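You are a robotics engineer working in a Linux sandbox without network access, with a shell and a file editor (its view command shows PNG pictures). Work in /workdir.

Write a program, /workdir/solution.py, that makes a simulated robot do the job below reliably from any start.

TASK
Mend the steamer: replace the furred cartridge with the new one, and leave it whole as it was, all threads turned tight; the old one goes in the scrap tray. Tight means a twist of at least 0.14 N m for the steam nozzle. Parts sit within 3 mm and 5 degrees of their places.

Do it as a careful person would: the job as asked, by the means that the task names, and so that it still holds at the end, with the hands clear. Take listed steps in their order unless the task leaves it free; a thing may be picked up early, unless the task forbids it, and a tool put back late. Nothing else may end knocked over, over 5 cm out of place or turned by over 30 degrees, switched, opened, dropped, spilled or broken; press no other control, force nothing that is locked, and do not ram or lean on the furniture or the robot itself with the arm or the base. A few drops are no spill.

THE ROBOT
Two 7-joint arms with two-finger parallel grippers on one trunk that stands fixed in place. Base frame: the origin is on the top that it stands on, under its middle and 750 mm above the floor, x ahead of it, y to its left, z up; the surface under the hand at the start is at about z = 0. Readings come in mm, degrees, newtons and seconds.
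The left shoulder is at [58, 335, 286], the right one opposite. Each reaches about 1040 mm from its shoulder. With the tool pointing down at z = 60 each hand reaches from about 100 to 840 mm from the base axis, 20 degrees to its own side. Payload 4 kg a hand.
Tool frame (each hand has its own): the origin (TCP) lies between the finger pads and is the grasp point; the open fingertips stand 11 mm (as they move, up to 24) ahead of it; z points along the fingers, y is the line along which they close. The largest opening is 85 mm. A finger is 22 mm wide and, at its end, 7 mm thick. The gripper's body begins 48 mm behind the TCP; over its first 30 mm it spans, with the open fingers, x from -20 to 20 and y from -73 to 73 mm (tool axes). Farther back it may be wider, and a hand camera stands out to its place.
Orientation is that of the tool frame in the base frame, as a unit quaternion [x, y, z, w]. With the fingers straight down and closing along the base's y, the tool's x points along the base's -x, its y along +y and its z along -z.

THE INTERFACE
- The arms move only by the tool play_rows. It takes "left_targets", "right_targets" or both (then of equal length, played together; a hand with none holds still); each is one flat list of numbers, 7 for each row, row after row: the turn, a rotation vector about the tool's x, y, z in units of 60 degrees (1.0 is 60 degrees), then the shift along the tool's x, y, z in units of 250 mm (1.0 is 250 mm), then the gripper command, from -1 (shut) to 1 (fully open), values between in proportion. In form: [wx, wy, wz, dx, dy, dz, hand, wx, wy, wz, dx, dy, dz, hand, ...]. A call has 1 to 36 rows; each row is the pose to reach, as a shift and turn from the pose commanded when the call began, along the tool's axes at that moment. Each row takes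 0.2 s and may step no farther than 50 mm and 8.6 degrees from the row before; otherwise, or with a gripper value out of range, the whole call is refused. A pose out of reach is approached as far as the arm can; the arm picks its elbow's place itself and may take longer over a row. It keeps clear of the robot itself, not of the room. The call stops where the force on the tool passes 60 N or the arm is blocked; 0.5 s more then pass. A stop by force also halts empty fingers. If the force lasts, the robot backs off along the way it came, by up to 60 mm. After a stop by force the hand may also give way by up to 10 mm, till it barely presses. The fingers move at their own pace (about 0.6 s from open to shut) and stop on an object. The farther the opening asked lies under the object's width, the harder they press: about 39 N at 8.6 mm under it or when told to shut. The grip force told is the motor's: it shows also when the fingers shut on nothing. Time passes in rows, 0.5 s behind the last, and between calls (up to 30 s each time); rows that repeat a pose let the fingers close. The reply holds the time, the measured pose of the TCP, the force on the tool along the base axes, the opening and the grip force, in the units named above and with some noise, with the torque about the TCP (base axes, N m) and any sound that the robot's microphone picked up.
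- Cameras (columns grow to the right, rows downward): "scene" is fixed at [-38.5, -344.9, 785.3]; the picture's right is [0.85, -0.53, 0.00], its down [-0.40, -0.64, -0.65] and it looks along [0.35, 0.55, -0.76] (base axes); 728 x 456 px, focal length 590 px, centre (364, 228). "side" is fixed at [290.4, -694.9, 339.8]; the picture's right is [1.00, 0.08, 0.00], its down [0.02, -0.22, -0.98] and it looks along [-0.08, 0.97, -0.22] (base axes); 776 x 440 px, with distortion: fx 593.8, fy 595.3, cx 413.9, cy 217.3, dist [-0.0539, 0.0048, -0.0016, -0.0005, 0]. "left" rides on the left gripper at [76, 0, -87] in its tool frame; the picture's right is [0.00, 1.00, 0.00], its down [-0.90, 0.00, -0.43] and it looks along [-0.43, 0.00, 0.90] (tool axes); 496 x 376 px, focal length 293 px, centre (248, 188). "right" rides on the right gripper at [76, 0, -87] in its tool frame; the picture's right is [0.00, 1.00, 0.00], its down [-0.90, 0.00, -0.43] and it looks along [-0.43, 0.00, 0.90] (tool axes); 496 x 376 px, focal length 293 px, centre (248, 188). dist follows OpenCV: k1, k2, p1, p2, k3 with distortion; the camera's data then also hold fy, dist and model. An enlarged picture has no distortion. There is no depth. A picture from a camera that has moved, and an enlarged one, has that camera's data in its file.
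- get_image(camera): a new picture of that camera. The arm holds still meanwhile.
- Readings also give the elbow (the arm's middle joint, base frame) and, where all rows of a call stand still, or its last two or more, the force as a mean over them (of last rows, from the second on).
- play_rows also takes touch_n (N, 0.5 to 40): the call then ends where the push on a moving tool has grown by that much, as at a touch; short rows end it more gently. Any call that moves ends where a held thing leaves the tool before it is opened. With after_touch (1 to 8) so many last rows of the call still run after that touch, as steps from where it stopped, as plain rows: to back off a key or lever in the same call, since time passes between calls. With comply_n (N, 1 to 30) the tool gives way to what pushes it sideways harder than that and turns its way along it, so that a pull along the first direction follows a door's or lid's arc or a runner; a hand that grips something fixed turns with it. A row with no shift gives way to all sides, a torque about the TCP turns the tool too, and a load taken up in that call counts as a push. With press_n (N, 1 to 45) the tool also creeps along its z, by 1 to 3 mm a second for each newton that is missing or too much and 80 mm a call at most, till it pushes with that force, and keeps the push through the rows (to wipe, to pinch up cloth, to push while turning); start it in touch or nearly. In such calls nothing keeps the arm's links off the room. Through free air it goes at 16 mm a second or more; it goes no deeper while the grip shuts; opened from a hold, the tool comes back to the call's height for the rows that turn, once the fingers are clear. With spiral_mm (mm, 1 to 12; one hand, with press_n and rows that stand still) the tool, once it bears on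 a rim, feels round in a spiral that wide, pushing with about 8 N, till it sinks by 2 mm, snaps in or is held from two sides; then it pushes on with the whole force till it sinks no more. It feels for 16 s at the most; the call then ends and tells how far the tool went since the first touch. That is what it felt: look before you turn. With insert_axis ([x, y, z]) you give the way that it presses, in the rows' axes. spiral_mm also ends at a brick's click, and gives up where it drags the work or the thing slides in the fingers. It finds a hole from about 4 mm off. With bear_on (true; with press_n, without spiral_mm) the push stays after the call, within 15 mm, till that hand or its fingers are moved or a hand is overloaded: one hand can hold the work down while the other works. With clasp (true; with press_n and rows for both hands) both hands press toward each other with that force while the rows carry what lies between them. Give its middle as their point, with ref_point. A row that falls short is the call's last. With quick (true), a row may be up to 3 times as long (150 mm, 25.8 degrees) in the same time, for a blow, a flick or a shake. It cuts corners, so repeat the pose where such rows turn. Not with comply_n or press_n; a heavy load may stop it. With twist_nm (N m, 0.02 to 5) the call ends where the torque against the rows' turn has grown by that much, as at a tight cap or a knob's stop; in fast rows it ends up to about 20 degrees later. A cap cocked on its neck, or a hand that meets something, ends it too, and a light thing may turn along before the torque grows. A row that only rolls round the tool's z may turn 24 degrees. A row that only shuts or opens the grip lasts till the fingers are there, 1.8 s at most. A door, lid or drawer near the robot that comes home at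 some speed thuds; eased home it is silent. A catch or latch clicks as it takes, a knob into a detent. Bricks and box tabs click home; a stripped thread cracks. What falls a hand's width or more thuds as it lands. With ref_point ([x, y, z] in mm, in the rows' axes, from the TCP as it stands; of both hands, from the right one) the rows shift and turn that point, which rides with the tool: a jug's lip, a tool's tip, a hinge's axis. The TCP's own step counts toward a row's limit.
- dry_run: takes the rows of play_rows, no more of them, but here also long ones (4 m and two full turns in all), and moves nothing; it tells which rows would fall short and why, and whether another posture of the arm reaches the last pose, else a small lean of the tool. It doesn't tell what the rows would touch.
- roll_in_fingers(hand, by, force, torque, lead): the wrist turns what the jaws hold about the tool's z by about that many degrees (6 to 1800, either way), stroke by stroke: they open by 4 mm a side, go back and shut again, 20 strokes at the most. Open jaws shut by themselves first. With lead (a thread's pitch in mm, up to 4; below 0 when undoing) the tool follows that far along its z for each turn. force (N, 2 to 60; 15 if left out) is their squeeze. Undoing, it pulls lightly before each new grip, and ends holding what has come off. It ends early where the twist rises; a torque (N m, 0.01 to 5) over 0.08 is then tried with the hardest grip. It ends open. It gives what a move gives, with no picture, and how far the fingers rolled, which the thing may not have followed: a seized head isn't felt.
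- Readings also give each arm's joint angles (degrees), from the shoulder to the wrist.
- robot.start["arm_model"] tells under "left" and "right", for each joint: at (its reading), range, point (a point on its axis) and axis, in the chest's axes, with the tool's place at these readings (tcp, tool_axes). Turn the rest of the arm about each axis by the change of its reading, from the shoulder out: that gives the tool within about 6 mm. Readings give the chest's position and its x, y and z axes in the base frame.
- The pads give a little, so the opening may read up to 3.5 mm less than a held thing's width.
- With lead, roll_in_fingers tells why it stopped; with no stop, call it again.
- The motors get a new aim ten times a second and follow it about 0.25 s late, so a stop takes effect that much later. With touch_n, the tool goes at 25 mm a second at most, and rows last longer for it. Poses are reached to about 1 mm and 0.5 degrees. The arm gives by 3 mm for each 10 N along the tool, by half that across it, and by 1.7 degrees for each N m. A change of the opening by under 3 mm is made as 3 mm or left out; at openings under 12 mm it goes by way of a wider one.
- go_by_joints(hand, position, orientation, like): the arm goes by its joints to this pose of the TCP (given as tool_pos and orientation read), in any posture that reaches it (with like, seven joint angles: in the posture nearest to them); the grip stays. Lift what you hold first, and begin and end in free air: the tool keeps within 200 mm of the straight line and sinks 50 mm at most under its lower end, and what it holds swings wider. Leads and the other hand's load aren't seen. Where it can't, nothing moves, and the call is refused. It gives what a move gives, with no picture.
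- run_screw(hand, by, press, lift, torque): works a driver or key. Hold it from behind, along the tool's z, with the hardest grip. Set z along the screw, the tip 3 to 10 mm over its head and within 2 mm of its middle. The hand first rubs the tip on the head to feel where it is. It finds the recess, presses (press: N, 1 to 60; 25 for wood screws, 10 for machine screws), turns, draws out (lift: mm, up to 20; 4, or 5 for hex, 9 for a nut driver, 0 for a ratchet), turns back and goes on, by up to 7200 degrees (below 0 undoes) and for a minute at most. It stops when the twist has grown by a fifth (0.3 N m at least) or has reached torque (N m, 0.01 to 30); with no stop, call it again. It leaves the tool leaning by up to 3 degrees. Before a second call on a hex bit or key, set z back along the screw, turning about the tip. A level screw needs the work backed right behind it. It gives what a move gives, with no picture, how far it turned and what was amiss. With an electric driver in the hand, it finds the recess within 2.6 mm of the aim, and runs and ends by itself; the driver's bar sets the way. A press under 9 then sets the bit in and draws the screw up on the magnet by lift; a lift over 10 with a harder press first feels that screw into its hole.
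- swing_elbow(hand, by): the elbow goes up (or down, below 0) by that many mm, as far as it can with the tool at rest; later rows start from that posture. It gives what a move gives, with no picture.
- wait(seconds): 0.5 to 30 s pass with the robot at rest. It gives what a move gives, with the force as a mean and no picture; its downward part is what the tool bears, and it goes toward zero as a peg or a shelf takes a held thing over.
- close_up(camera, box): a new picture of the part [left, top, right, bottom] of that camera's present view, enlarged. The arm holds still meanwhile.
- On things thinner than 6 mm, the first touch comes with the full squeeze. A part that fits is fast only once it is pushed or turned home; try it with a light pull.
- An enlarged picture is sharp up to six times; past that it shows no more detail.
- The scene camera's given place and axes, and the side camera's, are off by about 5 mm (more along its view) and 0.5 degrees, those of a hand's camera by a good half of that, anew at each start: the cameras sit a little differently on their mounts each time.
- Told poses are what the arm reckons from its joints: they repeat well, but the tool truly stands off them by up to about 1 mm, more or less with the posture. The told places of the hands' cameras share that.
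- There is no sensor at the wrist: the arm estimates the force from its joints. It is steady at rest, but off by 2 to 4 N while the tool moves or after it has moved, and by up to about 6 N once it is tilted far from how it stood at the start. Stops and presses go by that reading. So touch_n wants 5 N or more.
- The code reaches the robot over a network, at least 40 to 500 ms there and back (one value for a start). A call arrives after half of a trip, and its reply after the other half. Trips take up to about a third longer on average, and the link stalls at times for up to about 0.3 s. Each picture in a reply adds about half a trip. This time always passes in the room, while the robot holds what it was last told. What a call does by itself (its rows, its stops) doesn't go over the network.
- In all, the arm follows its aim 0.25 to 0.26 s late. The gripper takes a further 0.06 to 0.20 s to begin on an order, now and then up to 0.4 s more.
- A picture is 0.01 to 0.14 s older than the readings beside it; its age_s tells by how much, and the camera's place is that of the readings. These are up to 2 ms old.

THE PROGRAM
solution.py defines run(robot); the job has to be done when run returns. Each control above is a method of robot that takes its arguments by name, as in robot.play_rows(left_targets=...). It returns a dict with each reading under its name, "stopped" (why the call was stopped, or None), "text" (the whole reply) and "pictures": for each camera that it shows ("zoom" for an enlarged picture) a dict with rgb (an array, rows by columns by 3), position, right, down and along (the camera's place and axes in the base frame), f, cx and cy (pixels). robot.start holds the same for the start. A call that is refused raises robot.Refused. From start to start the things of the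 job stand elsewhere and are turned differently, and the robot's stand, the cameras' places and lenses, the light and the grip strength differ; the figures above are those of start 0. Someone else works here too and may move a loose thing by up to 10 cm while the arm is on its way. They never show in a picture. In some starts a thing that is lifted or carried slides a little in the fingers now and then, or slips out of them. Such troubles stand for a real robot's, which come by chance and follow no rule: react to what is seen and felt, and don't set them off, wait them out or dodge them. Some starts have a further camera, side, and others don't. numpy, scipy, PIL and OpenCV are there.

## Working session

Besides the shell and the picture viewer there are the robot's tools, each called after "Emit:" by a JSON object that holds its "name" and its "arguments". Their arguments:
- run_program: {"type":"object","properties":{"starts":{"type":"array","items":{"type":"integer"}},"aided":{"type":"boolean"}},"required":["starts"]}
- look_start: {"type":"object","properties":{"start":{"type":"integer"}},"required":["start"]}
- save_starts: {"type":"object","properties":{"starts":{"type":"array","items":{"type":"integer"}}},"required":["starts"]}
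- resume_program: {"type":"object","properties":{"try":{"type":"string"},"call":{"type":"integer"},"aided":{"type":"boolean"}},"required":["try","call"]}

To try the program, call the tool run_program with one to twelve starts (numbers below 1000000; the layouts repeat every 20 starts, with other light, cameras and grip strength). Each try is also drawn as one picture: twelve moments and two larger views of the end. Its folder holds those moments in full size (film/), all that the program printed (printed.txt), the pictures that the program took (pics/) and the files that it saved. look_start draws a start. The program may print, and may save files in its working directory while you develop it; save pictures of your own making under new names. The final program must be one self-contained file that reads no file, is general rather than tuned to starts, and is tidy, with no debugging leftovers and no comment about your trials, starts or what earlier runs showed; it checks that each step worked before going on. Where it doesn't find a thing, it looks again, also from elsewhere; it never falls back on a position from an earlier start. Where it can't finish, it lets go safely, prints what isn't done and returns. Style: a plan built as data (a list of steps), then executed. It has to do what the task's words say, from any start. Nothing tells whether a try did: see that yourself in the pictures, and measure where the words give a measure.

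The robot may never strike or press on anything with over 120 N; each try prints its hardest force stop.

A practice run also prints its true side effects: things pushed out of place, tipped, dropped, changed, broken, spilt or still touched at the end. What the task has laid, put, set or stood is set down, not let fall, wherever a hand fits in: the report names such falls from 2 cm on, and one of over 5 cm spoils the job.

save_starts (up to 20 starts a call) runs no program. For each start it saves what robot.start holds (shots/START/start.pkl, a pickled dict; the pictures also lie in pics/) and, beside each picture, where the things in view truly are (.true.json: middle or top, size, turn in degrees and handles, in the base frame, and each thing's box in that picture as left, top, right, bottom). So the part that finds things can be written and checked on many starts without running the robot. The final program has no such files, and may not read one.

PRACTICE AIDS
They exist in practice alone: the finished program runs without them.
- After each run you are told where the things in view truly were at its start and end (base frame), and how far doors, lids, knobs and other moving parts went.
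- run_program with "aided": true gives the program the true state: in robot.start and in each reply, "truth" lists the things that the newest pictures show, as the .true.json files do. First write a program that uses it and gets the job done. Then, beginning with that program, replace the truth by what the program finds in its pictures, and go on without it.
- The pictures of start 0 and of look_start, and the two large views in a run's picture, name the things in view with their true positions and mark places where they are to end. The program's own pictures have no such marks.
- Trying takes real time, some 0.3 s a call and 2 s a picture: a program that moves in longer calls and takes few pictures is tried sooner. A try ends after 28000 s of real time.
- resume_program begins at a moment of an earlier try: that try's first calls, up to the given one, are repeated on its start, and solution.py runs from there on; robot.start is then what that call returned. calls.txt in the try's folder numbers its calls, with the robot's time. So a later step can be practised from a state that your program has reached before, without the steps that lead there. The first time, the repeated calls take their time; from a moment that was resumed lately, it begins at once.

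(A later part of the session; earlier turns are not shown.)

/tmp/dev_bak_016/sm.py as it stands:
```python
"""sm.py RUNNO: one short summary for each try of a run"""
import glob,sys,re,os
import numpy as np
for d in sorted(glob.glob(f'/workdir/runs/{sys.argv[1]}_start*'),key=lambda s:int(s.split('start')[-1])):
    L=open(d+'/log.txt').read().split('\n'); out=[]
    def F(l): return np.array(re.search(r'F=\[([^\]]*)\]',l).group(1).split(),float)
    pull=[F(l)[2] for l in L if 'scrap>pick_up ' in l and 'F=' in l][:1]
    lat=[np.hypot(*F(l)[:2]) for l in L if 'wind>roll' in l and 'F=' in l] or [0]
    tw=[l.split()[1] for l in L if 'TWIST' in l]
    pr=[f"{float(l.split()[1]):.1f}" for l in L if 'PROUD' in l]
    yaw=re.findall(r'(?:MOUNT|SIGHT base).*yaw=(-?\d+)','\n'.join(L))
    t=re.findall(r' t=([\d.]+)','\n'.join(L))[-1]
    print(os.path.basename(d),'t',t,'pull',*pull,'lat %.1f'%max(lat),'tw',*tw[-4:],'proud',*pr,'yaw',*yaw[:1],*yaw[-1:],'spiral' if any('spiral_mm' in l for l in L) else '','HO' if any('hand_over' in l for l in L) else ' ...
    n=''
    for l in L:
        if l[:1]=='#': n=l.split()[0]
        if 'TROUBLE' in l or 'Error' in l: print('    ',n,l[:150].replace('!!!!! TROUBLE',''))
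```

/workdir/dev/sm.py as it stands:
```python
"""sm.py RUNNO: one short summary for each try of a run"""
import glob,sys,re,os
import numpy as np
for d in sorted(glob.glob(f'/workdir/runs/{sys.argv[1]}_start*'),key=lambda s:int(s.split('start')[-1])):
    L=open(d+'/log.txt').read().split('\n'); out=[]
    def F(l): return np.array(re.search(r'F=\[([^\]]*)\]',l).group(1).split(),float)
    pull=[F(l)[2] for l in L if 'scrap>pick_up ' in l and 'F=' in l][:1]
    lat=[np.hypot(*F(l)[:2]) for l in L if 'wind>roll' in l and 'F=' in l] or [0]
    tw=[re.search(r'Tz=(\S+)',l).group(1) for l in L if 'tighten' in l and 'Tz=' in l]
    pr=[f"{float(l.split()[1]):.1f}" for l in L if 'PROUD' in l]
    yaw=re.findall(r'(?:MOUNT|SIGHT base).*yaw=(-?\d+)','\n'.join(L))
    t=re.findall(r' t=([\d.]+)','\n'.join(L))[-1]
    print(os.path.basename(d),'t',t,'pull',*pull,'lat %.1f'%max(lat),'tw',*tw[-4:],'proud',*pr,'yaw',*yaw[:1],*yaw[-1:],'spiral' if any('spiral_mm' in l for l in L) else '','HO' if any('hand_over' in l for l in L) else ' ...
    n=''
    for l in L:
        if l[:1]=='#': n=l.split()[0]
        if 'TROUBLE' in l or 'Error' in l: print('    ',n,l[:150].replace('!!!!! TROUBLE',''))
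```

Emit:
{"name": "run_program", "arguments": {"starts": [1,2,3,4,5,6,7,8,9,10,11,12], "aided": true}}

```text
start 1: the program ran to its end; ended at 459 s after 262 calls; force stops 0; side effects: none; picture: runs/017_start1/film.png
truly, at the start (base frame, mm): cap steamer middle [196.0, -19.0, 36.0], turned -120.0 degrees; new cartridge middle [116.0, 237.0, 17.0], turned -85.0 degrees; steam dome middle [196.0, -19.0, 105.0], turned -120.0 degrees; scrap tray top [315.0, 299.0, 4.0], turned -94.0 degrees; cap steamer leaflet middle [558.0, 91.0, 133.0], turned -90.0 degrees; box lid middle [263.0, 508.0, 100.0], turned -88.0 degrees; scrap tray middle [315.0, 299.0, 15.0], turned -94.0 degrees; baseball cap middle [294.0, 505.0, 74.0], its own corners [[165.0, 584.0, 38.0], [165.0, 441.0, 27.0], [373.0, 430.0, 60.0], [370.0, 566.0, 82.0]], 71% lying open; storage box middle [263.0, 508.0, 50.0], turned -88.0 degrees; cartridge board middle [225.0, 176.0, 12.0], turned -83.0 degrees; baseball cap middle [272.0, 514.0, 49.0], its own corners [[123.0, 580.0, 15.0], [133.0, 430.0, 13.0], [343.0, 438.0, 15.0], [400.0, 607.0, 62.0]], 68% lying open
truly, at the end (base frame, mm): cap steamer middle [196.0, -19.0, 36.0], turned -120.0 degrees; new cartridge middle [196.0, -20.0, 62.0], turned -5.0 degrees; steam dome middle [196.0, -19.0, 105.0], turned -172.0 degrees; furred cartridge middle [317.0, 300.0, 39.0], turned -120.0 degrees; scrap tray top [315.0, 299.0, 4.0], turned -94.0 degrees; box lid middle [263.0, 508.0, 100.0], turned -88.0 degrees; lid of the empty box middle [495.0, -665.0, 100.0], turned -92.0 degrees; spray bottle trigger middle [587.0, -451.0, 225.0], turned to -0.0 degrees (shut 0.0, open 20.0); baseball cap middle [294.0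, 505.0, 74.0], its own corners [[165.0, 584.0, 38.0], [165.0, 441.0, 27.0], [373.0, 430.0, 60.0], [370.0, 566.0, 82.0]], 71% lying open; storage box middle [263.0, 508.0, 50.0], turned -88.0 degrees; lint roller roll middle [222.0, -607.0, 26.0], turned to 0.0 degrees (shut 0.0, open 360.0); baseball cap middle [272.0, 514.0, 49.0], its own corners [[123.0, 580.0, 15.0], [133.0, 430.0, 13.0], [343.0, 438.0, 15.0], [400.0, 607.0, 62.0]], 68% lying open; lint roller middle [215.0, -658.0, 26.0], turned 82.0 degrees; empty storage box middle [495.0, -665.0, 50.0], turned -92.0 degrees; sponge middle [390.0, -485.0, 16.0]; cap brush middle [209.0, -428.0, 16.0], turned -62.0 degrees
truly, parts that move: spray bottle trigger turns from 0 (shut) to 20 (open) degrees: -0 at the start, -0 to -0 on the way, -0 at the end; lint roller roll turns from 0 (shut) to 360 (open) degrees: 0 at the start, 0 to 0 on the way, 0 at the end
The steamer is mended.

start 2: the program ran to its end; ended at 431 s after 249 calls; force stops 0; side effects: none; picture: runs/017_start2/film.png
truly, at the start (base frame, mm): cap steamer middle [261.0, -8.0, 36.0], turned -38.0 degrees; new cartridge middle [243.0, 222.0, 43.0], turned -104.0 degrees; steam dome middle [261.0, -8.0, 105.0], turned -38.0 degrees; scrap tray top [360.0, 241.0, 4.0], turned -88.0 degrees; cap steamer leaflet middle [562.0, 100.0, 133.0], turned -87.0 degrees; scrap tray middle [360.0, 241.0, 15.0], turned -88.0 degrees; box lid middle [263.0, 508.0, 100.0], turned -88.0 degrees; baseball cap middle [294.0, 505.0, 74.0], its own corners [[165.0, 584.0, 38.0], [165.0, 441.0, 27.0], [373.0, 430.0, 60.0], [370.0, 566.0, 82.0]], 71% lying open; cartridge board middle [243.0, 222.0, 12.0], turned -104.0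 degrees; storage box middle [263.0, 508.0, 50.0], turned -88.0 degrees; baseball cap middle [272.0, 514.0, 49.0], its own corners [[123.0, 580.0, 15.0], [133.0, 430.0, 13.0], [343.0, 438.0, 15.0], [400.0, 607.0, 62.0]], 68% lying open; baseball cap middle [269.0, 514.0, 46.0], its own corners [[133.0, 586.0, 6.0], [139.0, 432.0, 6.0], [347.0, 453.0, 14.0], [348.0, 589.0, 16.0]], 70% lying open; spray bottle trigger middle [587.0, -451.0, 225.0], turned to -0.0 degrees (shut 0.0, open 20.0)
truly, at the end (base frame, mm): cap steamer middle [261.0, -8.0, 36.0], turned -38.0 degrees; new cartridge middle [261.0, -7.0, 62.0], turned -116.0 degrees; steam dome middle [261.0, -8.0, 105.0], turned -81.0 degrees; furred cartridge middle [360.0, 241.0, 39.0], turned -34.0 degrees; scrap tray top [360.0, 241.0, 4.0], turned -88.0 degrees; box lid middle [263.0, 508.0, 100.0], turned -88.0 degrees; lid of the empty box middle [495.0, -665.0, 100.0], turned -92.0 degrees; baseball cap middle [294.0, 505.0, 74.0], its own corners [[165.0, 584.0, 38.0], [165.0, 441.0, 27.0], [373.0, 430.0, 60.0], [370.0, 566.0, 82.0]], 71% lying open; spray bottle trigger middle [587.0, -451.0, 225.0], turned to -0.0 degrees (shut 0.0, open 20.0); storage box middle [263.0, 508.0, 50.0], turned -88.0 degrees; lint roller roll middle [222.0, -607.0, 26.0], turned to 0.0 degrees (shut 0.0, open 360.0); baseball cap middle [272.0, 514.0, 49.0], its own corners [[123.0, 580.0, 15.0], [133.0, 430.0, 13.0], [343.0, 438.0, 15.0], [400.0, 607.0, 62.0]], 68% lying open; lint roller middle [215.0, -658.0, 26.0], turned 82.0 degrees; baseball cap middle [269.0, 514.0, 46.0], its own corners [[133.0, 586.0, 6.0], [139.0, 432.0, 6.0], [347.0, 453.0, 14.0], [348.0, 589.0, 16.0]], 70% lying open; empty storage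 box middle [495.0, -665.0, 50.0], turned -92.0 degrees; sponge middle [390.0, -485.0, 16.0]
truly, parts that move: spray bottle trigger turns from 0 (shut) to 20 (open) degrees: -0 at the start, -0 to -0 on the way, -0 at the end; lint roller roll turns from 0 (shut) to 360 (open) degrees: 0 at the start, 0 to 0 on the way, 0 at the end
The steamer is mended.

start 3: the program ran to its end; ended at 564 s after 279 calls; force stops 0; side effects: none; picture: runs/017_start3/film.png
truly, at the start (base frame, mm): cap steamer middle [257.0, -61.0, 36.0], turned -94.0 degrees; new cartridge middle [294.0, 150.0, 17.0], turned 85.0 degrees; steam dome middle [257.0, -61.0, 105.0], turned -94.0 degrees; scrap tray top [367.0, 302.0, 4.0], turned -78.0 degrees; scrap tray middle [367.0, 302.0, 15.0], turned -78.0 degrees; cap steamer leaflet middle [567.0, 41.0, 133.0], turned -93.0 degrees; box lid middle [263.0, 508.0, 100.0], turned -88.0 degrees; cartridge board middle [197.0, 181.0, 12.0], turned -97.0 degrees; baseball cap middle [294.0, 505.0, 74.0], its own corners [[165.0, 584.0, 38.0], [165.0, 441.0, 27.0], [373.0, 430.0, 60.0], [370.0, 566.0, 82.0]], 71% lying open; storage box middle [263.0, 508.0, 50.0], turned -88.0 degrees; spray bottle trigger middle [587.0, -451.0, 225.0], turned to -0.0 degrees (shut 0.0, open 20.0); baseball cap middle [272.0, 514.0, 49.0], its own corners [[123.0, 580.0, 15.0], [133.0, 430.0, 13.0], [343.0, 438.0, 15.0], [400.0, 607.0, 62.0]], 68% lying open
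truly, at the end (base frame, mm): cap steamer middle [257.0, -61.0, 36.0], turned -94.0 degrees; new cartridge middle [257.0, -61.0, 63.0], turned 53.0 degrees; steam dome middle [257.0, -61.0, 105.0], turned -147.0 degrees; furred cartridge middle [367.0, 301.0, 39.0], turned -37.0 degrees; scrap tray top [367.0, 302.0, 4.0], turned -78.0 degrees; box lid middle [263.0, 508.0, 100.0], turned -88.0 degrees; lid of the empty box middle [495.0, -665.0, 100.0], turned -92.0 degrees; baseball cap middle [294.0, 505.0, 74.0], its own corners [[165.0, 584.0, 38.0], [165.0, 441.0, 27.0], [373.0, 430.0, 60.0], [370.0, 566.0, 82.0]], 71% lying open; spray bottle trigger middle [587.0, -451.0, 225.0], turned to -0.0 degrees (shut 0.0, open 20.0); storage box middle [263.0, 508.0, 50.0], turned -88.0 degrees; lint roller roll middle [222.0, -607.0, 26.0], turned to 0.0 degrees (shut 0.0, open 360.0); baseball cap middle [272.0, 514.0, 49.0], its own corners [[123.0, 580.0, 15.0], [133.0, 430.0, 13.0], [343.0, 438.0, 15.0], [400.0, 607.0, 62.0]], 68% lying open; lint roller middle [215.0, -658.0, 26.0], turned 82.0 degrees; empty storage box middle [495.0, -665.0, 50.0], turned -92.0 degrees; sponge middle [390.0, -485.0, 16.0]; cap brush middle [209.0, -428.0, 16.0], turned -62.0 degrees
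truly, parts that move: spray bottle trigger turns from 0 (shut) to 20 (open) degrees: -0 at the start, -0 to -0 on the way, -0 at the end; lint roller roll turns from 0 (shut) to 360 (open) degrees: 0 at the start, 0 to 0 on the way, 0 at the end
The steamer is mended.

start 4: the program ran to its end; ended at 435 s after 255 calls; force stops 0; side effects: none; picture: runs/017_start4/film.png
truly, at the start (base frame, mm): cap steamer middle [313.0, -14.0, 36.0], turned -54.0 degrees; new cartridge middle [256.0, 244.0, 43.0], turned 20.0 degrees; steam dome middle [313.0, -14.0, 105.0], turned -54.0 degrees; scrap tray top [368.0, 268.0, 4.0], turned -85.0 degrees; cap steamer leaflet middle [569.0, 14.0, 133.0], turned -88.0 degrees; box lid middle [263.0, 508.0, 100.0], turned -88.0 degrees; scrap tray middle [368.0, 268.0, 15.0], turned -85.0 degrees; baseball cap middle [294.0, 505.0, 74.0], its own corners [[165.0, 584.0, 38.0], [165.0, 441.0, 27.0], [373.0, 430.0, 60.0], [370.0, 566.0, 82.0]], 71% lying open; storage box middle [263.0, 508.0, 50.0], turned -88.0 degrees; baseball cap middle [272.0, 514.0, 49.0], its own corners [[123.0, 580.0, 15.0], [133.0, 430.0, 13.0], [343.0, 438.0, 15.0], [400.0, 607.0, 62.0]], 68% lying open; cartridge board middle [224.0, 216.0, 12.0], turned -93.0 degrees
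truly, at the end (base frame, mm): cap steamer middle [313.0, -14.0, 36.0], turned -54.0 degrees; new cartridge middle [314.0, -13.0, 63.0], turned 1.0 degrees; steam dome middle [313.0, -14.0, 105.0], turned -88.0 degrees; furred cartridge middle [368.0, 268.0, 39.0], turned -43.0 degrees; scrap tray top [368.0, 268.0, 4.0], turned -85.0 degrees; box lid middle [263.0, 508.0, 100.0], turned -88.0 degrees; lid of the empty box middle [495.0, -665.0, 100.0], turned -92.0 degrees; baseball cap middle [294.0, 505.0, 74.0], its own corners [[165.0, 584.0, 38.0], [165.0, 441.0, 27.0], [373.0, 430.0, 60.0], [370.0, 566.0, 82.0]], 71% lying open; storage box middle [263.0, 508.0, 50.0], turned -88.0 degrees; lint roller roll middle [222.0, -607.0, 26.0], turned to 0.0 degrees (shut 0.0, open 360.0); baseball cap middle [272.0, 514.0, 49.0], its own corners [[123.0, 580.0, 15.0], [133.0, 430.0, 13.0], [343.0, 438.0, 15.0], [400.0, 607.0, 62.0]], 68% lying open; lint roller middle [215.0, -658.0, 26.0], turned 82.0 degrees; empty storage box middle [495.0, -665.0, 50.0], turned -92.0 degrees; sponge middle [390.0, -485.0, 16.0]; cap brush middle [209.0, -428.0, 16.0], turned -62.0 degrees; spray bottle middle [600.0, -485.0, 135.0], turned -70.0 degrees
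truly, parts that move: lint roller roll turns from 0 (shut) to 360 (open) degrees: 0 at the start, 0 to 0 on the way, 0 at the end
The steamer is mended.

start 5: the program ran to its end; ended at 445 s after 268 calls; force stops 0; side effects: none; picture: runs/017_start5/film.png
truly, at the start (base frame, mm): cap steamer middle [275.0, -15.0, 36.0], turned -49.0 degrees; new cartridge middle [226.0, 261.0, 43.0], turned -95.0 degrees; steam dome middle [275.0, -15.0, 105.0], turned -49.0 degrees; scrap tray top [356.0, 299.0, 4.0], turned -73.0 degrees; cap steamer leaflet middle [542.0, 64.0, 133.0], turned -90.0 degrees; scrap tray middle [356.0, 299.0, 15.0], turned -73.0 degrees; box lid middle [263.0, 558.0, 100.0], turned -88.0 degrees; spray bottle trigger middle [587.0, -401.0, 225.0], turned to -0.0 degrees (shut 0.0, open 20.0); cartridge board middle [189.0, 237.0, 12.0], turned -100.0 degrees; baseball cap middle [294.0, 555.0, 74.0], its own corners [[165.0, 634.0, 38.0], [165.0, 491.0, 27.0], [373.0, 480.0, 60.0], [370.0, 616.0, 82.0]], 71% lying open; storage box middle [263.0, 558.0, 50.0], turned -88.0 degrees; baseball cap middle [272.0, 564.0, 49.0], its own corners [[123.0, 630.0, 15.0], [133.0, 480.0, 13.0], [343.0, 488.0, 15.0], [400.0, 657.0, 62.0]], 68% lying open
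truly, at the end (base frame, mm): cap steamer middle [275.0, -15.0, 36.0], turned -49.0 degrees; new cartridge middle [276.0, -14.0, 62.0], turned -113.0 degrees; steam dome middle [275.0, -15.0, 105.0], turned -87.0 degrees; furred cartridge middle [360.0, 300.0, 39.0], turned -41.0 degrees; scrap tray top [356.0, 299.0, 4.0], turned -73.0 degrees; box lid middle [263.0, 558.0, 100.0], turned -88.0 degrees; lid of the empty box middle [495.0, -615.0, 100.0], turned -92.0 degrees; baseball cap middle [294.0, 555.0, 74.0], its own corners [[165.0, 634.0, 38.0], [165.0, 491.0, 27.0], [373.0, 480.0, 60.0], [370.0, 616.0, 82.0]], 71% lying open; storage box middle [263.0, 558.0, 50.0], turned -88.0 degrees; baseball cap middle [272.0, 564.0, 49.0], its own corners [[123.0, 630.0, 15.0], [133.0, 480.0, 13.0], [343.0, 488.0, 15.0], [400.0, 657.0, 62.0]], 68% lying open; spray bottle trigger middle [587.0, -401.0, 225.0], turned to -0.0 degrees (shut 0.0, open 20.0); lint roller middle [215.0, -608.0, 26.0], turned 82.0 degrees; lint roller roll middle [222.0, -557.0, 26.0], turned to 0.0 degrees (shut 0.0, open 360.0); empty storage box middle [495.0, -615.0, 50.0], turned -92.0 degrees; sponge middle [390.0, -435.0, 16.0]; spray bottle middle [600.0, -435.0, 135.0], turned -70.0 degrees
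truly, parts that move: spray bottle trigger turns from 0 (shut) to 20 (open) degrees: -0 at the start, -0 to -0 on the way, -0 at the end; lint roller roll turns from 0 (shut) to 360 (open) degrees: 0 at the start, 0 to 0 on the way, 0 at the end
The steamer is mended.

start 6: the program ran to its end; ended at 549 s after 259 calls; force stops 0; side effects: none; picture: runs/017_start6/film.png
truly, at the start (base frame, mm): cap steamer middle [226.0, 10.0, 36.0], turned -102.0 degrees; new cartridge middle [252.0, 169.0, 17.0], turned -124.0 degrees; steam dome middle [226.0, 10.0, 105.0], turned -102.0 degrees; scrap tray top [358.0, 285.0, 4.0], turned -73.0 degrees; cap steamer leaflet middle [570.0, -23.0, 133.0], turned -94.0 degrees; box lid middle [263.0, 508.0, 100.0], turned -88.0 degrees; baseball cap middle [294.0, 505.0, 74.0], its own corners [[165.0, 584.0, 38.0], [165.0, 441.0, 27.0], [373.0, 430.0, 60.0], [370.0, 566.0, 82.0]], 71% lying open; scrap tray middle [358.0, 285.0, 15.0], turned -73.0 degrees; storage box middle [263.0, 508.0, 50.0], turned -88.0 degrees; baseball cap middle [272.0, 514.0, 49.0], its own corners [[123.0, 580.0, 15.0], [133.0, 430.0, 13.0], [343.0, 438.0, 15.0], [400.0, 607.0, 62.0]], 68% lying open; cartridge board middle [180.0, 228.0, 12.0], turned -124.0 degrees
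truly, at the end (base frame, mm): cap steamer middle [226.0, 9.0, 36.0], turned -103.0 degrees; new cartridge middle [227.0, 9.0, 62.0], turned 180.0 degrees; steam dome middle [226.0, 9.0, 105.0], turned -142.0 degrees; furred cartridge middle [360.0, 286.0, 39.0], turned -102.0 degrees; scrap tray top [358.0, 285.0, 4.0], turned -73.0 degrees; box lid middle [263.0, 508.0, 100.0], turned -88.0 degrees; lid of the empty box middle [495.0, -665.0, 100.0], turned -92.0 degrees; baseball cap middle [294.0, 505.0, 74.0], its own corners [[165.0, 584.0, 38.0], [165.0, 441.0, 27.0], [373.0, 430.0, 60.0], [370.0, 566.0, 82.0]], 71% lying open; spray bottle trigger middle [587.0, -451.0, 225.0], turned to -0.0 degrees (shut 0.0, open 20.0); storage box middle [263.0, 508.0, 50.0], turned -88.0 degrees; lint roller roll middle [222.0, -607.0, 26.0], turned to 0.0 degrees (shut 0.0, open 360.0); baseball cap middle [272.0, 514.0, 49.0], its own corners [[123.0, 580.0, 15.0], [133.0, 430.0, 13.0], [343.0, 438.0, 15.0], [400.0, 607.0, 62.0]], 68% lying open; lint roller middle [215.0, -658.0, 26.0], turned 82.0 degrees; empty storage box middle [495.0, -665.0, 50.0], turned -92.0 degrees; sponge middle [390.0, -485.0, 16.0]; cap brush middle [209.0, -428.0, 16.0], turned -62.0 degrees
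truly, parts that move: spray bottle trigger turns from 0 (shut) to 20 (open) degrees: -0 at the start, -0 to -0 on the way, -0 at the end; lint roller roll turns from 0 (shut) to 360 (open) degrees: 0 at the start, 0 to 0 on the way, 0 at the end
The steamer is mended.

start 7: the program ran to its end; ended at 811 s after 532 calls; force stops 0; side effects: none; picture: runs/017_start7/film.png
truly, at the start (base frame, mm): cap steamer middle [295.0, -56.0, 36.0], turned -73.0 degrees; new cartridge middle [192.0, 238.0, 43.0], turned 153.0 degrees; steam dome middle [295.0, -56.0, 105.0], turned -73.0 degrees; scrap tray top [377.0, 274.0, 4.0], turned -96.0 degrees; cap steamer leaflet middle [558.0, -30.0, 133.0], turned -96.0 degrees; scrap tray middle [377.0, 274.0, 15.0], turned -96.0 degrees; spray bottle trigger middle [587.0, -451.0, 225.0], turned to -0.0 degrees (shut 0.0, open 20.0); cartridge board middle [231.0, 222.0, 12.0], turned -64.0 degrees; box lid middle [263.0, 508.0, 100.0], turned -88.0 degrees; baseball cap middle [294.0, 505.0, 74.0], its own corners [[165.0, 584.0, 38.0], [165.0, 441.0, 27.0], [373.0, 430.0, 60.0], [370.0, 566.0, 82.0]], 71% lying open; storage box middle [263.0, 508.0, 50.0], turned -88.0 degrees
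truly, at the end (base frame, mm): cap steamer middle [295.0, -57.0, 36.0], turned -73.0 degrees; new cartridge middle [250.0, 99.0, 35.0], turned 145.0 degrees; steam nozzle middle [399.0, 91.0, 26.0], turned 178.0 degrees; steam dome middle [321.0, -279.0, 53.0], turned -110.0 degrees; furred cartridge middle [378.0, 274.0, 39.0], turned -61.0 degrees; scrap tray top [377.0, 274.0, 4.0], turned -96.0 degrees; box lid middle [263.0, 508.0, 100.0], turned -88.0 degrees; lid of the empty box middle [495.0, -665.0, 100.0], turned -92.0 degrees; baseball cap middle [294.0, 505.0, 74.0], its own corners [[165.0, 584.0, 38.0], [165.0, 441.0, 27.0], [373.0, 430.0, 60.0], [370.0, 566.0, 82.0]], 71% lying open; spray bottle trigger middle [587.0, -451.0, 225.0], turned to -0.0 degrees (shut 0.0, open 20.0); storage box middle [263.0, 508.0, 50.0], turned -88.0 degrees; lint roller roll middle [222.0, -607.0, 26.0], turned to 0.0 degrees (shut 0.0, open 360.0); baseball cap middle [272.0, 514.0, 49.0], its own corners [[123.0, 580.0, 15.0], [133.0, 430.0, 13.0], [343.0, 438.0, 15.0], [400.0, 607.0, 62.0]], 68% lying open; lint roller middle [215.0, -658.0, 26.0], turned 82.0 degrees; empty storage box middle [495.0, -665.0, 50.0], turned -92.0 degrees; sponge middle [390.0, -485.0, 16.0]
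truly, parts that move: spray bottle trigger turns from 0 (shut) to 20 (open) degrees: -0 at the start, -0 to -0 on the way, -0 at the end; lint roller roll turns from 0 (shut) to 360 (open) degrees: 0 at the start, 0 to 0 on the way, 0 at the end
push the new cartridge home: the new cartridge sits askew in the fingers
push the new cartridge home: the new cartridge sits askew in the fingers
push the new cartridge home: the new cartridge sits askew in the fingers
push the new cartridge home: the new cartridge sits askew in the fingers
push the new cartridge home: the new cartridge sits askew in the fingers
Not done: push the new cartridge home; screw the nozzle on tight; press the dome on; take the hands away

start 8: the program ran to its end; ended at 564 s after 299 calls; force stops 0; side effects: none; picture: runs/017_start8/film.png
truly, at the start (base frame, mm): cap steamer middle [248.0, -69.0, 36.0], turned -127.0 degrees; new cartridge middle [299.0, 211.0, 33.0], turned -58.0 degrees; steam dome middle [248.0, -69.0, 105.0], turned -127.0 degrees; scrap tray top [370.0, 256.0, 4.0], turned -85.0 degrees; cap steamer leaflet middle [542.0, 85.0, 133.0], turned -91.0 degrees; scrap tray middle [370.0, 256.0, 15.0], turned -85.0 degrees; box lid middle [263.0, 508.0, 100.0], turned -88.0 degrees; spray bottle trigger middle [587.0, -451.0, 225.0], turned to -0.0 degrees (shut 0.0, open 20.0); cartridge board middle [225.0, 198.0, 12.0], turned -92.0 degrees; baseball cap middle [294.0, 505.0, 74.0], its own corners [[165.0, 584.0, 38.0], [165.0, 441.0, 27.0], [373.0, 430.0, 60.0], [370.0, 566.0, 82.0]], 71% lying open; storage box middle [263.0, 508.0, 50.0], turned -88.0 degrees; baseball cap middle [272.0, 514.0, 49.0], its own corners [[123.0, 580.0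, 15.0], [133.0, 430.0, 13.0], [343.0, 438.0, 15.0], [400.0, 607.0, 62.0]], 68% lying open; baseball cap middle [269.0, 514.0, 46.0], its own corners [[133.0, 586.0, 6.0], [139.0, 432.0, 6.0], [347.0, 453.0, 14.0], [348.0, 589.0, 16.0]], 70% lying open
truly, at the end (base frame, mm): cap steamer middle [248.0, -69.0, 36.0], turned -127.0 degrees; new cartridge middle [249.0, -70.0, 62.0], turned -144.0 degrees; steam nozzle middle [248.0, -69.0, 86.0], turned -82.0 degrees; steam dome middle [248.0, -69.0, 105.0], turned -158.0 degrees; furred cartridge middle [369.0, 256.0, 39.0], turned -119.0 degrees; scrap tray top [370.0, 257.0, 4.0], turned -85.0 degrees; box lid middle [263.0, 508.0, 100.0], turned -88.0 degrees; lid of the empty box middle [495.0, -665.0, 100.0], turned -92.0 degrees; baseball cap middle [294.0, 505.0, 74.0], its own corners [[165.0, 584.0, 38.0], [165.0, 441.0, 27.0], [373.0, 430.0, 60.0], [370.0, 566.0, 82.0]], 71% lying open; spray bottle trigger middle [587.0, -451.0, 225.0], turned to -0.0 degrees (shut 0.0, open 20.0); storage box middle [263.0, 508.0, 50.0], turned -88.0 degrees; lint roller roll middle [222.0, -607.0, 26.0], turned to 0.0 degrees (shut 0.0, open 360.0); baseball cap middle [272.0, 514.0, 49.0], its own corners [[123.0, 580.0, 15.0], [133.0, 430.0, 13.0], [343.0, 438.0, 15.0], [400.0, 607.0, 62.0]], 68% lying open; lint roller middle [215.0, -658.0, 26.0], turned 82.0 degrees; baseball cap middle [269.0, 514.0, 46.0], its own corners [[133.0, 586.0, 6.0], [139.0, 432.0, 6.0], [347.0, 453.0, 14.0], [348.0, 589.0, 16.0]], 70% lying open; empty storage box middle [495.0, -665.0, 50.0], turned -92.0 degrees
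truly, parts that move: spray bottle trigger turns from 0 (shut) to 20 (open) degrees: -0 at the start, -0 to -0 on the way, -0 at the end; lint roller roll turns from 0 (shut) to 360 (open) degrees: 0 at the start, 0 to 0 on the way, 0 at the end
push the new cartridge home: no hand can get at the new cartridge
push the new cartridge home: the new cartridge has slipped out of the fingers
The steamer is mended.

start 9: the program ran to its end; ended at 292 s after 275 calls; force stops 0; side effects: none; picture: runs/017_start9/film.png
truly, at the start (base frame, mm): cap steamer middle [230.0, 21.0, 36.0], turned -131.0 degrees; new cartridge middle [184.0, 339.0, 43.0], turned 114.0 degrees; steam dome middle [230.0, 21.0, 105.0], turned -131.0 degrees; scrap tray top [356.0, 359.0, 4.0], turned -84.0 degrees; cap steamer leaflet middle [571.0, 150.0, 133.0], turned -86.0 degrees; scrap tray middle [356.0, 359.0, 15.0], turned -84.0 degrees; box lid middle [263.0, 608.0, 100.0], turned -88.0 degrees; cartridge board middle [225.0, 320.0, 12.0], turned -76.0 degrees; baseball cap middle [294.0, 605.0, 74.0], its own corners [[165.0, 684.0, 38.0], [165.0, 541.0, 27.0], [373.0, 530.0, 60.0], [370.0, 666.0, 82.0]], 71% lying open; storage box middle [263.0, 608.0, 50.0], turned -88.0 degrees; baseball cap middle [272.0, 614.0, 49.0], its own corners [[123.0, 680.0, 15.0], [133.0, 530.0, 13.0], [343.0, 538.0, 15.0], [400.0, 707.0, 62.0]], 68% lying open; baseball cap middle [269.0, 614.0, 46.0], its own corners [[133.0, 686.0, 6.0], [139.0, 532.0, 6.0], [347.0, 553.0, 14.0], [348.0, 689.0, 16.0]], 70% lying open
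truly, at the end (base frame, mm): cap steamer middle [230.0, 21.0, 36.0], turned -131.0 degrees; new cartridge middle [184.0, 339.0, 43.0], turned 114.0 degrees; steam nozzle middle [400.0, 80.0, 26.0], turned 105.0 degrees; steam dome middle [340.0, -190.0, 53.0], turned -168.0 degrees; furred cartridge middle [356.0, 358.0, 39.0], turned -63.0 degrees; scrap tray top [356.0, 359.0, 4.0], turned -84.0 degrees; box lid middle [263.0, 608.0, 100.0], turned -88.0 degrees; baseball cap middle [294.0, 605.0, 74.0], its own corners [[165.0, 684.0, 38.0], [165.0, 541.0, 27.0], [373.0, 530.0, 60.0], [370.0, 666.0, 82.0]], 71% lying open; lid of the empty box middle [495.0, -565.0, 100.0], turned -92.0 degrees; storage box middle [263.0, 608.0, 50.0], turned -88.0 degrees; baseball cap middle [272.0, 614.0, 49.0], its own corners [[123.0, 680.0, 15.0], [133.0, 530.0, 13.0], [343.0, 538.0, 15.0], [400.0, 707.0, 62.0]], 68% lying open; baseball cap middle [269.0, 614.0, 46.0], its own corners [[133.0, 686.0, 6.0], [139.0, 532.0, 6.0], [347.0, 553.0, 14.0], [348.0, 689.0, 16.0]], 70% lying open; lint roller middle [215.0, -558.0, 26.0], turned 82.0 degrees; empty storage box middle [495.0, -565.0, 50.0], turned -92.0 degrees; lint roller roll middle [222.0, -507.0, 26.0], turned to 0.0 degrees (shut 0.0, open 360.0); spray bottle trigger middle [587.0, -351.0, 225.0], turned to -0.0 degrees (shut 0.0, open 20.0)
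truly, parts that move: spray bottle trigger turns from 0 (shut) to 20 (open) degrees: -0 at the start, -0 to -0 on the way, -0 at the end; lint roller roll turns from 0 (shut) to 360 (open) degrees: 0 at the start, 0 to 0 on the way, 0 at the end
push the new cartridge home: no hand can get at the new cartridge
push the new cartridge home: no hand can get at the new cartridge
push the new cartridge home: no hand can get at the new cartridge
push the new cartridge home: no hand can get at the new cartridge
push the new cartridge home: no hand can get at the new cartridge
Not done: push the new cartridge home; screw the nozzle on tight; press the dome on; take the hands away

start 10: the program ran to its end; ended at 473 s after 255 calls; force stops 0; side effects: none; picture: runs/017_start10/film.png
truly, at the start (base frame, mm): cap steamer middle [330.0, 21.0, 36.0], turned -100.0 degrees; new cartridge middle [121.0, 244.0, 17.0], turned 82.0 degrees; steam dome middle [330.0, 21.0, 105.0], turned -100.0 degrees; scrap tray top [341.0, 272.0, 4.0], turned -87.0 degrees; scrap tray middle [341.0, 272.0, 15.0], turned -87.0 degrees; cap steamer leaflet middle [563.0, 71.0, 133.0], turned -91.0 degrees; box lid middle [263.0, 508.0, 100.0], turned -88.0 degrees; cartridge board middle [216.0, 200.0, 12.0], turned -100.0 degrees; baseball cap middle [294.0, 505.0, 74.0], its own corners [[165.0, 584.0, 38.0], [165.0, 441.0, 27.0], [373.0, 430.0, 60.0], [370.0, 566.0, 82.0]], 71% lying open; storage box middle [263.0, 508.0, 50.0], turned -88.0 degrees; baseball cap middle [272.0, 514.0, 49.0], its own corners [[123.0, 580.0, 15.0], [133.0, 430.0, 13.0], [343.0, 438.0, 15.0], [400.0, 607.0, 62.0]], 68% lying open
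truly, at the end (base frame, mm): cap steamer middle [330.0, 21.0, 36.0], turned -100.0 degrees; new cartridge middle [330.0, 20.0, 63.0], turned -145.0 degrees; steam dome middle [330.0, 21.0, 105.0], turned -133.0 degrees; furred cartridge middle [342.0, 273.0, 39.0], turned -87.0 degrees; scrap tray top [341.0, 272.0, 4.0], turned -87.0 degrees; box lid middle [263.0, 508.0, 100.0], turned -88.0 degrees; lid of the empty box middle [495.0, -665.0, 100.0], turned -92.0 degrees; baseball cap middle [294.0, 505.0, 74.0], its own corners [[165.0, 584.0, 38.0], [165.0, 441.0, 27.0], [373.0, 430.0, 60.0], [370.0, 566.0, 82.0]], 71% lying open; storage box middle [263.0, 508.0, 50.0], turned -88.0 degrees; lint roller roll middle [222.0, -607.0, 26.0], turned to 0.0 degrees (shut 0.0, open 360.0); baseball cap middle [272.0, 514.0, 49.0], its own corners [[123.0, 580.0, 15.0], [133.0, 430.0, 13.0], [343.0, 438.0, 15.0], [400.0, 607.0, 62.0]], 68% lying open; lint roller middle [215.0, -658.0, 26.0], turned 82.0 degrees; empty storage box middle [495.0, -665.0, 50.0], turned -92.0 degrees; sponge middle [390.0, -485.0, 16.0]; cap brush middle [209.0, -428.0, 16.0], turned -62.0 degrees; spray bottle middle [600.0, -485.0, 135.0], turned -70.0 degrees
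truly, parts that move: lint roller roll turns from 0 (shut) to 360 (open) degrees: 0 at the start, 0 to 0 on the way, 0 at the end
The steamer is mended.

start 11: the program ran to its end; ended at 510 s after 254 calls; force stops 0; side effects: none; picture: runs/017_start11/film.png
truly, at the start (base frame, mm): cap steamer middle [268.0, -17.0, 36.0], turned -86.0 degrees; new cartridge middle [247.0, 246.0, 43.0], turned -82.0 degrees; steam dome middle [268.0, -17.0, 105.0], turned -86.0 degrees; scrap tray top [377.0, 283.0, 4.0], turned -76.0 degrees; box lid middle [263.0, 508.0, 100.0], turned -88.0 degrees; cap steamer leaflet middle [568.0, 9.0, 133.0], turned -92.0 degrees; scrap tray middle [377.0, 283.0, 15.0], turned -76.0 degrees; baseball cap middle [294.0, 505.0, 74.0], its own corners [[165.0, 584.0, 38.0], [165.0, 441.0, 27.0], [373.0, 430.0, 60.0], [370.0, 566.0, 82.0]], 71% lying open; storage box middle [263.0, 508.0, 50.0], turned -88.0 degrees; baseball cap middle [272.0, 514.0, 49.0], its own corners [[123.0, 580.0, 15.0], [133.0, 430.0, 13.0], [343.0, 438.0, 15.0], [400.0, 607.0, 62.0]], 68% lying open; cartridge board middle [247.0, 246.0, 12.0], turned -82.0 degrees; baseball cap middle [269.0, 514.0, 46.0], its own corners [[133.0, 586.0, 6.0], [139.0, 432.0, 6.0], [347.0, 453.0, 14.0], [348.0, 589.0, 16.0]], 70% lying open
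truly, at the end (base frame, mm): cap steamer middle [267.0, -17.0, 36.0], turned -86.0 degrees; new cartridge middle [268.0, -17.0, 64.0], turned -97.0 degrees; steam dome middle [267.0, -17.0, 105.0], turned -133.0 degrees; furred cartridge middle [377.0, 284.0, 39.0], turned -80.0 degrees; scrap tray top [377.0, 283.0, 4.0], turned -76.0 degrees; box lid middle [263.0, 508.0, 100.0], turned -88.0 degrees; lid of the empty box middle [495.0, -665.0, 100.0], turned -92.0 degrees; baseball cap middle [294.0, 505.0, 74.0], its own corners [[165.0, 584.0, 38.0], [165.0, 441.0, 27.0], [373.0, 430.0, 60.0], [370.0, 566.0, 82.0]], 71% lying open; spray bottle trigger middle [587.0, -451.0, 225.0], turned to -0.0 degrees (shut 0.0, open 20.0); storage box middle [263.0, 508.0, 50.0], turned -88.0 degrees; lint roller roll middle [222.0, -607.0, 26.0], turned to 0.0 degrees (shut 0.0, open 360.0); baseball cap middle [272.0, 514.0, 49.0], its own corners [[123.0, 580.0, 15.0], [133.0, 430.0, 13.0], [343.0, 438.0, 15.0], [400.0, 607.0, 62.0]], 68% lying open; lint roller middle [215.0, -658.0, 26.0], turned 82.0 degrees; baseball cap middle [269.0, 514.0, 46.0], its own corners [[133.0, 586.0, 6.0], [139.0, 432.0, 6.0], [347.0, 453.0, 14.0], [348.0, 589.0, 16.0]], 70% lying open; empty storage box middle [495.0, -665.0, 50.0], turned -92.0 degrees; sponge middle [390.0, -485.0, 16.0]
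truly, parts that move: spray bottle trigger turns from 0 (shut) to 20 (open) degrees: -0 at the start, -0 to -0 on the way, -0 at the end; lint roller roll turns from 0 (shut) to 360 (open) degrees: 0 at the start, 0 to 0 on the way, 0 at the end
The steamer is mended.

start 12: the program ran to its end; ended at 450 s after 260 calls; force stops 0; side effects: none; picture: runs/017_start12/film.png
truly, at the start (base frame, mm): cap steamer middle [317.0, -69.0, 36.0], turned -54.0 degrees; new cartridge middle [188.0, 111.0, 17.0], turned 29.0 degrees; steam dome middle [317.0, -69.0, 105.0], turned -54.0 degrees; scrap tray top [336.0, 242.0, 4.0], turned -103.0 degrees; cap steamer leaflet middle [560.0, 15.0, 133.0], turned -90.0 degrees; scrap tray middle [336.0, 242.0, 15.0], turned -103.0 degrees; spray bottle trigger middle [587.0, -451.0, 225.0], turned to -0.0 degrees (shut 0.0, open 20.0); cartridge board middle [176.0, 212.0, 12.0], turned -59.0 degrees; spray bottle middle [600.0, -485.0, 135.0], turned -70.0 degrees; sponge middle [390.0, -485.0, 16.0]; box lid middle [263.0, 508.0, 100.0], turned -88.0 degrees
truly, at the end (base frame, mm): cap steamer middle [316.0, -68.0, 36.0], turned -54.0 degrees; new cartridge middle [317.0, -69.0, 63.0], turned 40.0 degrees; steam dome middle [316.0, -68.0, 105.0], turned -95.0 degrees; furred cartridge middle [337.0, 241.0, 39.0], turned -35.0 degrees; scrap tray top [336.0, 242.0, 4.0], turned -103.0 degrees; box lid middle [263.0, 508.0, 100.0], turned -88.0 degrees; lid of the empty box middle [495.0, -665.0, 100.0], turned -92.0 degrees; baseball cap middle [294.0, 505.0, 74.0], its own corners [[165.0, 584.0, 38.0], [165.0, 441.0, 27.0], [373.0, 430.0, 60.0], [370.0, 566.0, 82.0]], 71% lying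 open; spray bottle trigger middle [587.0, -451.0, 225.0], turned to -0.0 degrees (shut 0.0, open 20.0); storage box middle [263.0, 508.0, 50.0], turned -88.0 degrees; lint roller roll middle [222.0, -607.0, 26.0], turned to 0.0 degrees (shut 0.0, open 360.0); baseball cap middle [272.0, 514.0, 49.0], its own corners [[123.0, 580.0, 15.0], [133.0, 430.0, 13.0], [343.0, 438.0, 15.0], [400.0, 607.0, 62.0]], 68% lying open; lint roller middle [215.0, -658.0, 26.0], turned 82.0 degrees; empty storage box middle [495.0, -665.0, 50.0], turned -92.0 degrees; sponge middle [390.0, -485.0, 16.0]; cap brush middle [209.0, -428.0, 16.0], turned -62.0 degrees
truly, parts that move: spray bottle trigger turns from 0 (shut) to 20 (open) degrees: -0 at the start, -0 to -0 on the way, -0 at the end; lint roller roll turns from 0 (shut) to 360 (open) degrees: 0 at the start, 0 to 0 on the way, 0 at the end
The steamer is mended.
```

```bash
cd /workdir; python dev/sm.py 017 | uniq -f1 | head -40; grep -n "insert\|PROUD\|HOLD new" runs/017_start11/log.txt | grep -v " pic \|  dry" | tail -16 | sed -e 's/  */ /g; s/insert>//' | cut -c1-260
```

```text
017_start1 t 454.4 pull -8.2 lat 4.9 tw 0.22 0.26 0.43 0.81 proud -2.4 yaw -120 -120  HO pop snap
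017_start2 t 426.2 pull -10.8 lat 4.2 tw 0.37 0.39 0.32 0.91 proud -0.7 yaw -38 -38   pop snap
017_start3 t 564.2 pull -11.0 lat 4.9 tw 0.17 0.23 0.47 0.95 proud -2.6 yaw -94 -94  HO pop snap
017_start4 t 429.5 pull -4.6 lat 4.5 tw 0.59 0.48 0.66 proud -2.4 yaw -54 -54   pop snap
017_start5 t 440.3 pull -11.7 lat 5.6 tw 0.45 0.41 0.35 0.52 proud -1.1 yaw -49 -49   pop snap
017_start6 t 544.0 pull -8.0 lat 7.0 tw 0.6 1.32 proud -2.6 yaw -102 -102  HO pop snap
017_start7 t 810.8 pull -17.6 lat 4.4 tw proud yaw -73 -73   pop
     #213  the new cartridge sits askew in the fingers
017_start8 t 559.2 pull -10.0 lat 4.1 tw 0.32 0.34 0.3 0.61 proud -2.1 yaw -127 -127  HO pop snap
     #134  no hand can get at the new cartridge
     #153  the new cartridge has slipped out of the fingers
017_start9 t 292.3 pull -11.8 lat 6.2 tw proud yaw -131 -131   pop
     #149  no hand can get at the new cartridge
017_start10 t 469.1 pull -4.3 lat 3.5 tw 0.7 proud -2.3 yaw -100 -100 spiral HO pop snap
017_start11 t 510.3 pull -7.9 lat 4.8 tw 0.82 proud -0.4 yaw -86 -86   pop snap
017_start12 t 445.7 pull -14.0 lat 5.4 tw 0.43 0.44 0.46 1.18 proud -1.0 yaw -54 -54  HO pop snap
191:#149 over_steamer>pick_up r t=272.8 p=[245.4 243.3 90.9] e=[-0.1 -0.42 0.42] y=-108 l=[ 0.07 -0.09] F=[-0.3 1. 0.9] Tz=0.08 w=33.5 q7=-2 
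192:#150 over_steamer>pick_up r t=275.3 p=[246. 243.6 126.7] e=[ 0.52 -0.05 0.15] y=-107 l=[ 0.07 -0.09] F=[ 0.3 -1.4 -0.3] Tz=-0.06 w=33.5 q7=-2 
193:#151 over_steamer>pick_up>rise r t=277.1 p=[245.3 243.2 190.4] e=[-0.26 -0.45 -0.43] y=-107 l=[ 0.07 -0.09] F=[-2.7 0. -0.2] Tz=-0.04 w=33.5 q7=-2 
194:#152 over_steamer>measure_steamer>travel r t=280.2 p=[245.2 -52.3 190.5] e=[ 0.96 -1.08 -0.33] y=-123 l=[0.3 0.17] F=[-1.5 1.4 0.1] Tz=0.0 w=33.5 q7=2 
198: HOLD new cartridge 1 0.98 [ 1.21 0.36 66.8 ] [ 0. 0. -1.] -> [ 1.12 -1.38 67.79] [-0.01 0. -1. ] [244.46 -50.6 157.72] tilt=0.6 TRUE c=[246.0, -49.0, 159.0] tilt=0 yaw=-97.0
199:#155 lower_onto>travel r t=282.1 p=[266.6 -19. 190.8] e=[ 0.21 -0.35 -1.09] y=-122 l=[-0.52 0.24] F=[-1.2 0.7 0.8] Tz=0.07 w=33.5 q7=1 
200:#156 lower_onto>travel>feel r t=284.7 p=[266.8 -19.1 148.9] e=[ 0.41 -0.45 -0.9 ] y=-122 l=[-0.37 0.19] F=[-1.8 1.4 3.1] Tz=0.07 w=33.5 q7=1 {'touch_n': 10.0} 
201:#157 lower_onto>feel r t=287.8 p=[266.3 -18.7 132. ] e=[-0.09 -0.05 45.2 ] y=-122 l=[-0.31 0.09] F=[-1.1 2.9 -2.3] Tz=0.05 w=33.5 q7=0 {'touch_n': 10.0} ["stopped in row 12 (right hand): the force on the tool changed by as much as was asked; the commanded 
202:#158 lower_onto>feel r t=290.0 p=[266.3 -18.5 131.7] e=[-0.01 0.19 6.7 ] y=-122 l=[-0.47 0.14] F=[-1.6 1.8 2.5] Tz=0.01 w=33.5 q7=0 {'touch_n': 10.0} ["stopped in row 7 (right hand): the force on the tool changed by as much as was asked; the commanded pose
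203:#159 bear r t=292.8 p=[266.5 -18.5 110.8] e=[ 0.2 0. -20.9] y=-122 l=[-0.27 0.25] F=[-5.1 -0.9 18.3] Tz=0.02 w=33.5 q7=0 {'press_n': 30} 
204:#160 bear r t=295.5 p=[266.2 -18.9 95.4] e=[ -0.3 -0.4 -15.4] y=-122 l=[-0.11 0.2 ] F=[-8.6 -5.1 32.1] Tz=0.56 w=33.5 q7=0 {'press_n': 30} 
205:#161 bear r t=298.2 p=[266.3 -18.9 95.4] e=[0.1 0. 0. ] y=-122 l=[-0.11 0.2 ] F=[-6. -6. 31.8] Tz=-0.06 w=33.5 q7=0 {'press_n': 30} 
206:#162 release>let_go>grip r t=300.0 p=[266.3 -18.9 95.4] e=[0. 0. 0.] y=-122 l=[-0.27 0.25] F=[-1.1 0.3 1.8] Tz=-0.05 w=56.4 q7=0 
207:#163 release r t=301.7 p=[266.5 -18.8 153.6] e=[ -0.05 -0.03 -11.8 ] y=-122 l=[-0.11 0.2 ] F=[-2.6 1. 1.3] Tz=-0.09 w=56.4 q7=1 
208:#164 standing_proud>measure_steamer>travel r t=302.7 p=[265.6 -17.9 164.9] e=[-0.07 -0.63 -0.1 ] y=-123 l=[ 0.11 -0.2 ] F=[-2.4 1.4 1.5] Tz=-0.18 w=56.4 q7=-0 
212: PROUD -0.4446624713041061 [1.0, 1.0, 0.0, 0.0] TRUE c=[268.0, -17.0, 64.0] tilt=1 yaw=-97.0
```

```bash
cd /workdir; grep -n "HOLD new\|SIGHT new\|MOUNT" runs/017_start7/log.txt | head -14 | sed -e 's/  */ /g' | cut -c1-260; grep "dry" runs/017_start9/log.txt | grep -v "every row" | sed 's/.*reaches//' | cut -c1-170 | sort | uniq -c | sort -rn | head -8
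```

```text
8: SIGHT new cartridge True 2 0.88 0.88 [184.25 252.91 24.05] tilt=0.0 TRUE c=[192.0, 238.0, 43.0] tilt=0 yaw=153.0
26: MOUNT [-0.23 -1.86 -0.57 0.17 0.06 -0.16] [294.58 -57.03 147.25] 0.06202488081048928 [1.0, 0.96, 0.98, 1.0] TRUE c=[295.0, -56.0, 36.0] tilt=0 yaw=-73.0
41: MOUNT [-4.08 1.51 1.39 -0.26 0. 0.17] [295.53 -56.81 147.25] 0.07752914479807974 [1.0, 0.96, 0.98, 1.0] TRUE c=[295.0, -56.0, 36.0] tilt=0 yaw=-73.0
158: SIGHT new cartridge True 3 0.41 0.99 [192.24 236.71 42.49] tilt=0.0 TRUE c=[192.0, 238.0, 43.0] tilt=0 yaw=153.0
164: SIGHT new cartridge True 2 0.96 0.96 [192.25 236.91 42.62] tilt=0.0 TRUE c=[192.0, 238.0, 43.0] tilt=0 yaw=153.0
168: SIGHT new cartridge True 2 0.97 0.97 [192.23 237.31 43.11] tilt=0.0 TRUE c=[192.0, 238.0, 43.0] tilt=0 yaw=153.0
177: HOLD new cartridge 1 0.79 [ 0.88 -0.24 69.39] [-0. 0. -1.] -> [-0.63 0.12 75.64] [-0.09 0.01 -1. ] [268.12 -90.49 152.41] tilt=5.3 TRUE c=[271.0, -86.0, 158.0] tilt=0 yaw=127.0
179: HOLD new cartridge 1 0.8 [-0.63 0.12 75.64] [-0.09 0.01 -1. ] -> [-0.92 0.14 77.32] [-0.13 0.01 -0.99] [267.26 -91.68 150.6 ] tilt=7.2 TRUE c=[271.0, -86.0, 158.0] tilt=0 yaw=127.0
184: HOLD new cartridge 1 0.83 [-0.92 0.14 77.32] [-0.13 0.01 -0.99] -> [-1.09 0.68 77.1 ] [-0.14 0.01 -0.99] [249.77 100.05 161.72] tilt=1.2 TRUE c=[252.0, 108.0, 169.0] tilt=7 yaw=143.0
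191: SIGHT new cartridge True 2 0.84 0.9 [250.73 100.02 34.89] tilt=0.0 TRUE c=[251.0, 101.0, 35.0] tilt=0 yaw=144.0
197: SIGHT new cartridge True 2 0.84 0.93 [250.87 99.72 33.68] tilt=0.0 TRUE c=[251.0, 101.0, 35.0] tilt=0 yaw=144.0
201: SIGHT new cartridge True 2 0.98 0.98 [250.84 100.16 34.92] tilt=0.0 TRUE c=[251.0, 101.0, 35.0] tilt=0 yaw=144.0
210: HOLD new cartridge 1 0.86 [ 0.37 -0.29 68.38] [ 0. -0. -1.] -> [-0.73 0.32 75.37] [-0.11 0.01 -0.99] [267.12 -91.58 151.53] tilt=6.0 TRUE c=[270.0, -86.0, 159.0] tilt=0 yaw=127.0
212: HOLD new cartridge 1 0.84 [-0.73 0.32 75.37] [-0.11 0.01 -0.99] -> [-1.02 0.48 77.66] [-0.15 0.01 -0.99] [266.04 -93.2 149.03] tilt=8.7 TRUE c=[271.0, -86.0, 159.0] tilt=0 yaw=127.0
     52  
     18 
      9  right hand would fall short: row 20, 21 (row 20: the arm would meet the other arm; short by 31.0 mm and 1.0 degrees; another posture of the arm reache
      8  right hand would fall short: row 20, 21 (row 20: the arm would meet the other arm; short by 31.0 mm and 0.0 degrees; another posture of the arm reache
      6  right hand would fall short: row 20, 21 (row 20: the arm would meet the other arm; short by 29.0 mm and 2.0 degrees; another posture of the arm reache
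      3  right hand would fall short: row 21, 22, 23 (row 21: the arm would meet the other arm; short by 48.0 mm and 4.0 degrees; another posture of the arm re
      3  right hand would fall short: row 21, 22, 23 (row 21: the arm would meet the other arm; short by 48.0 mm and 2.0 degrees; another posture of the arm re
      3  right hand would fall short: row 20, 21, 22 (row 20: the arm would meet the other arm; short by 29.0 mm and 3.0 degrees; another posture of the arm re
```

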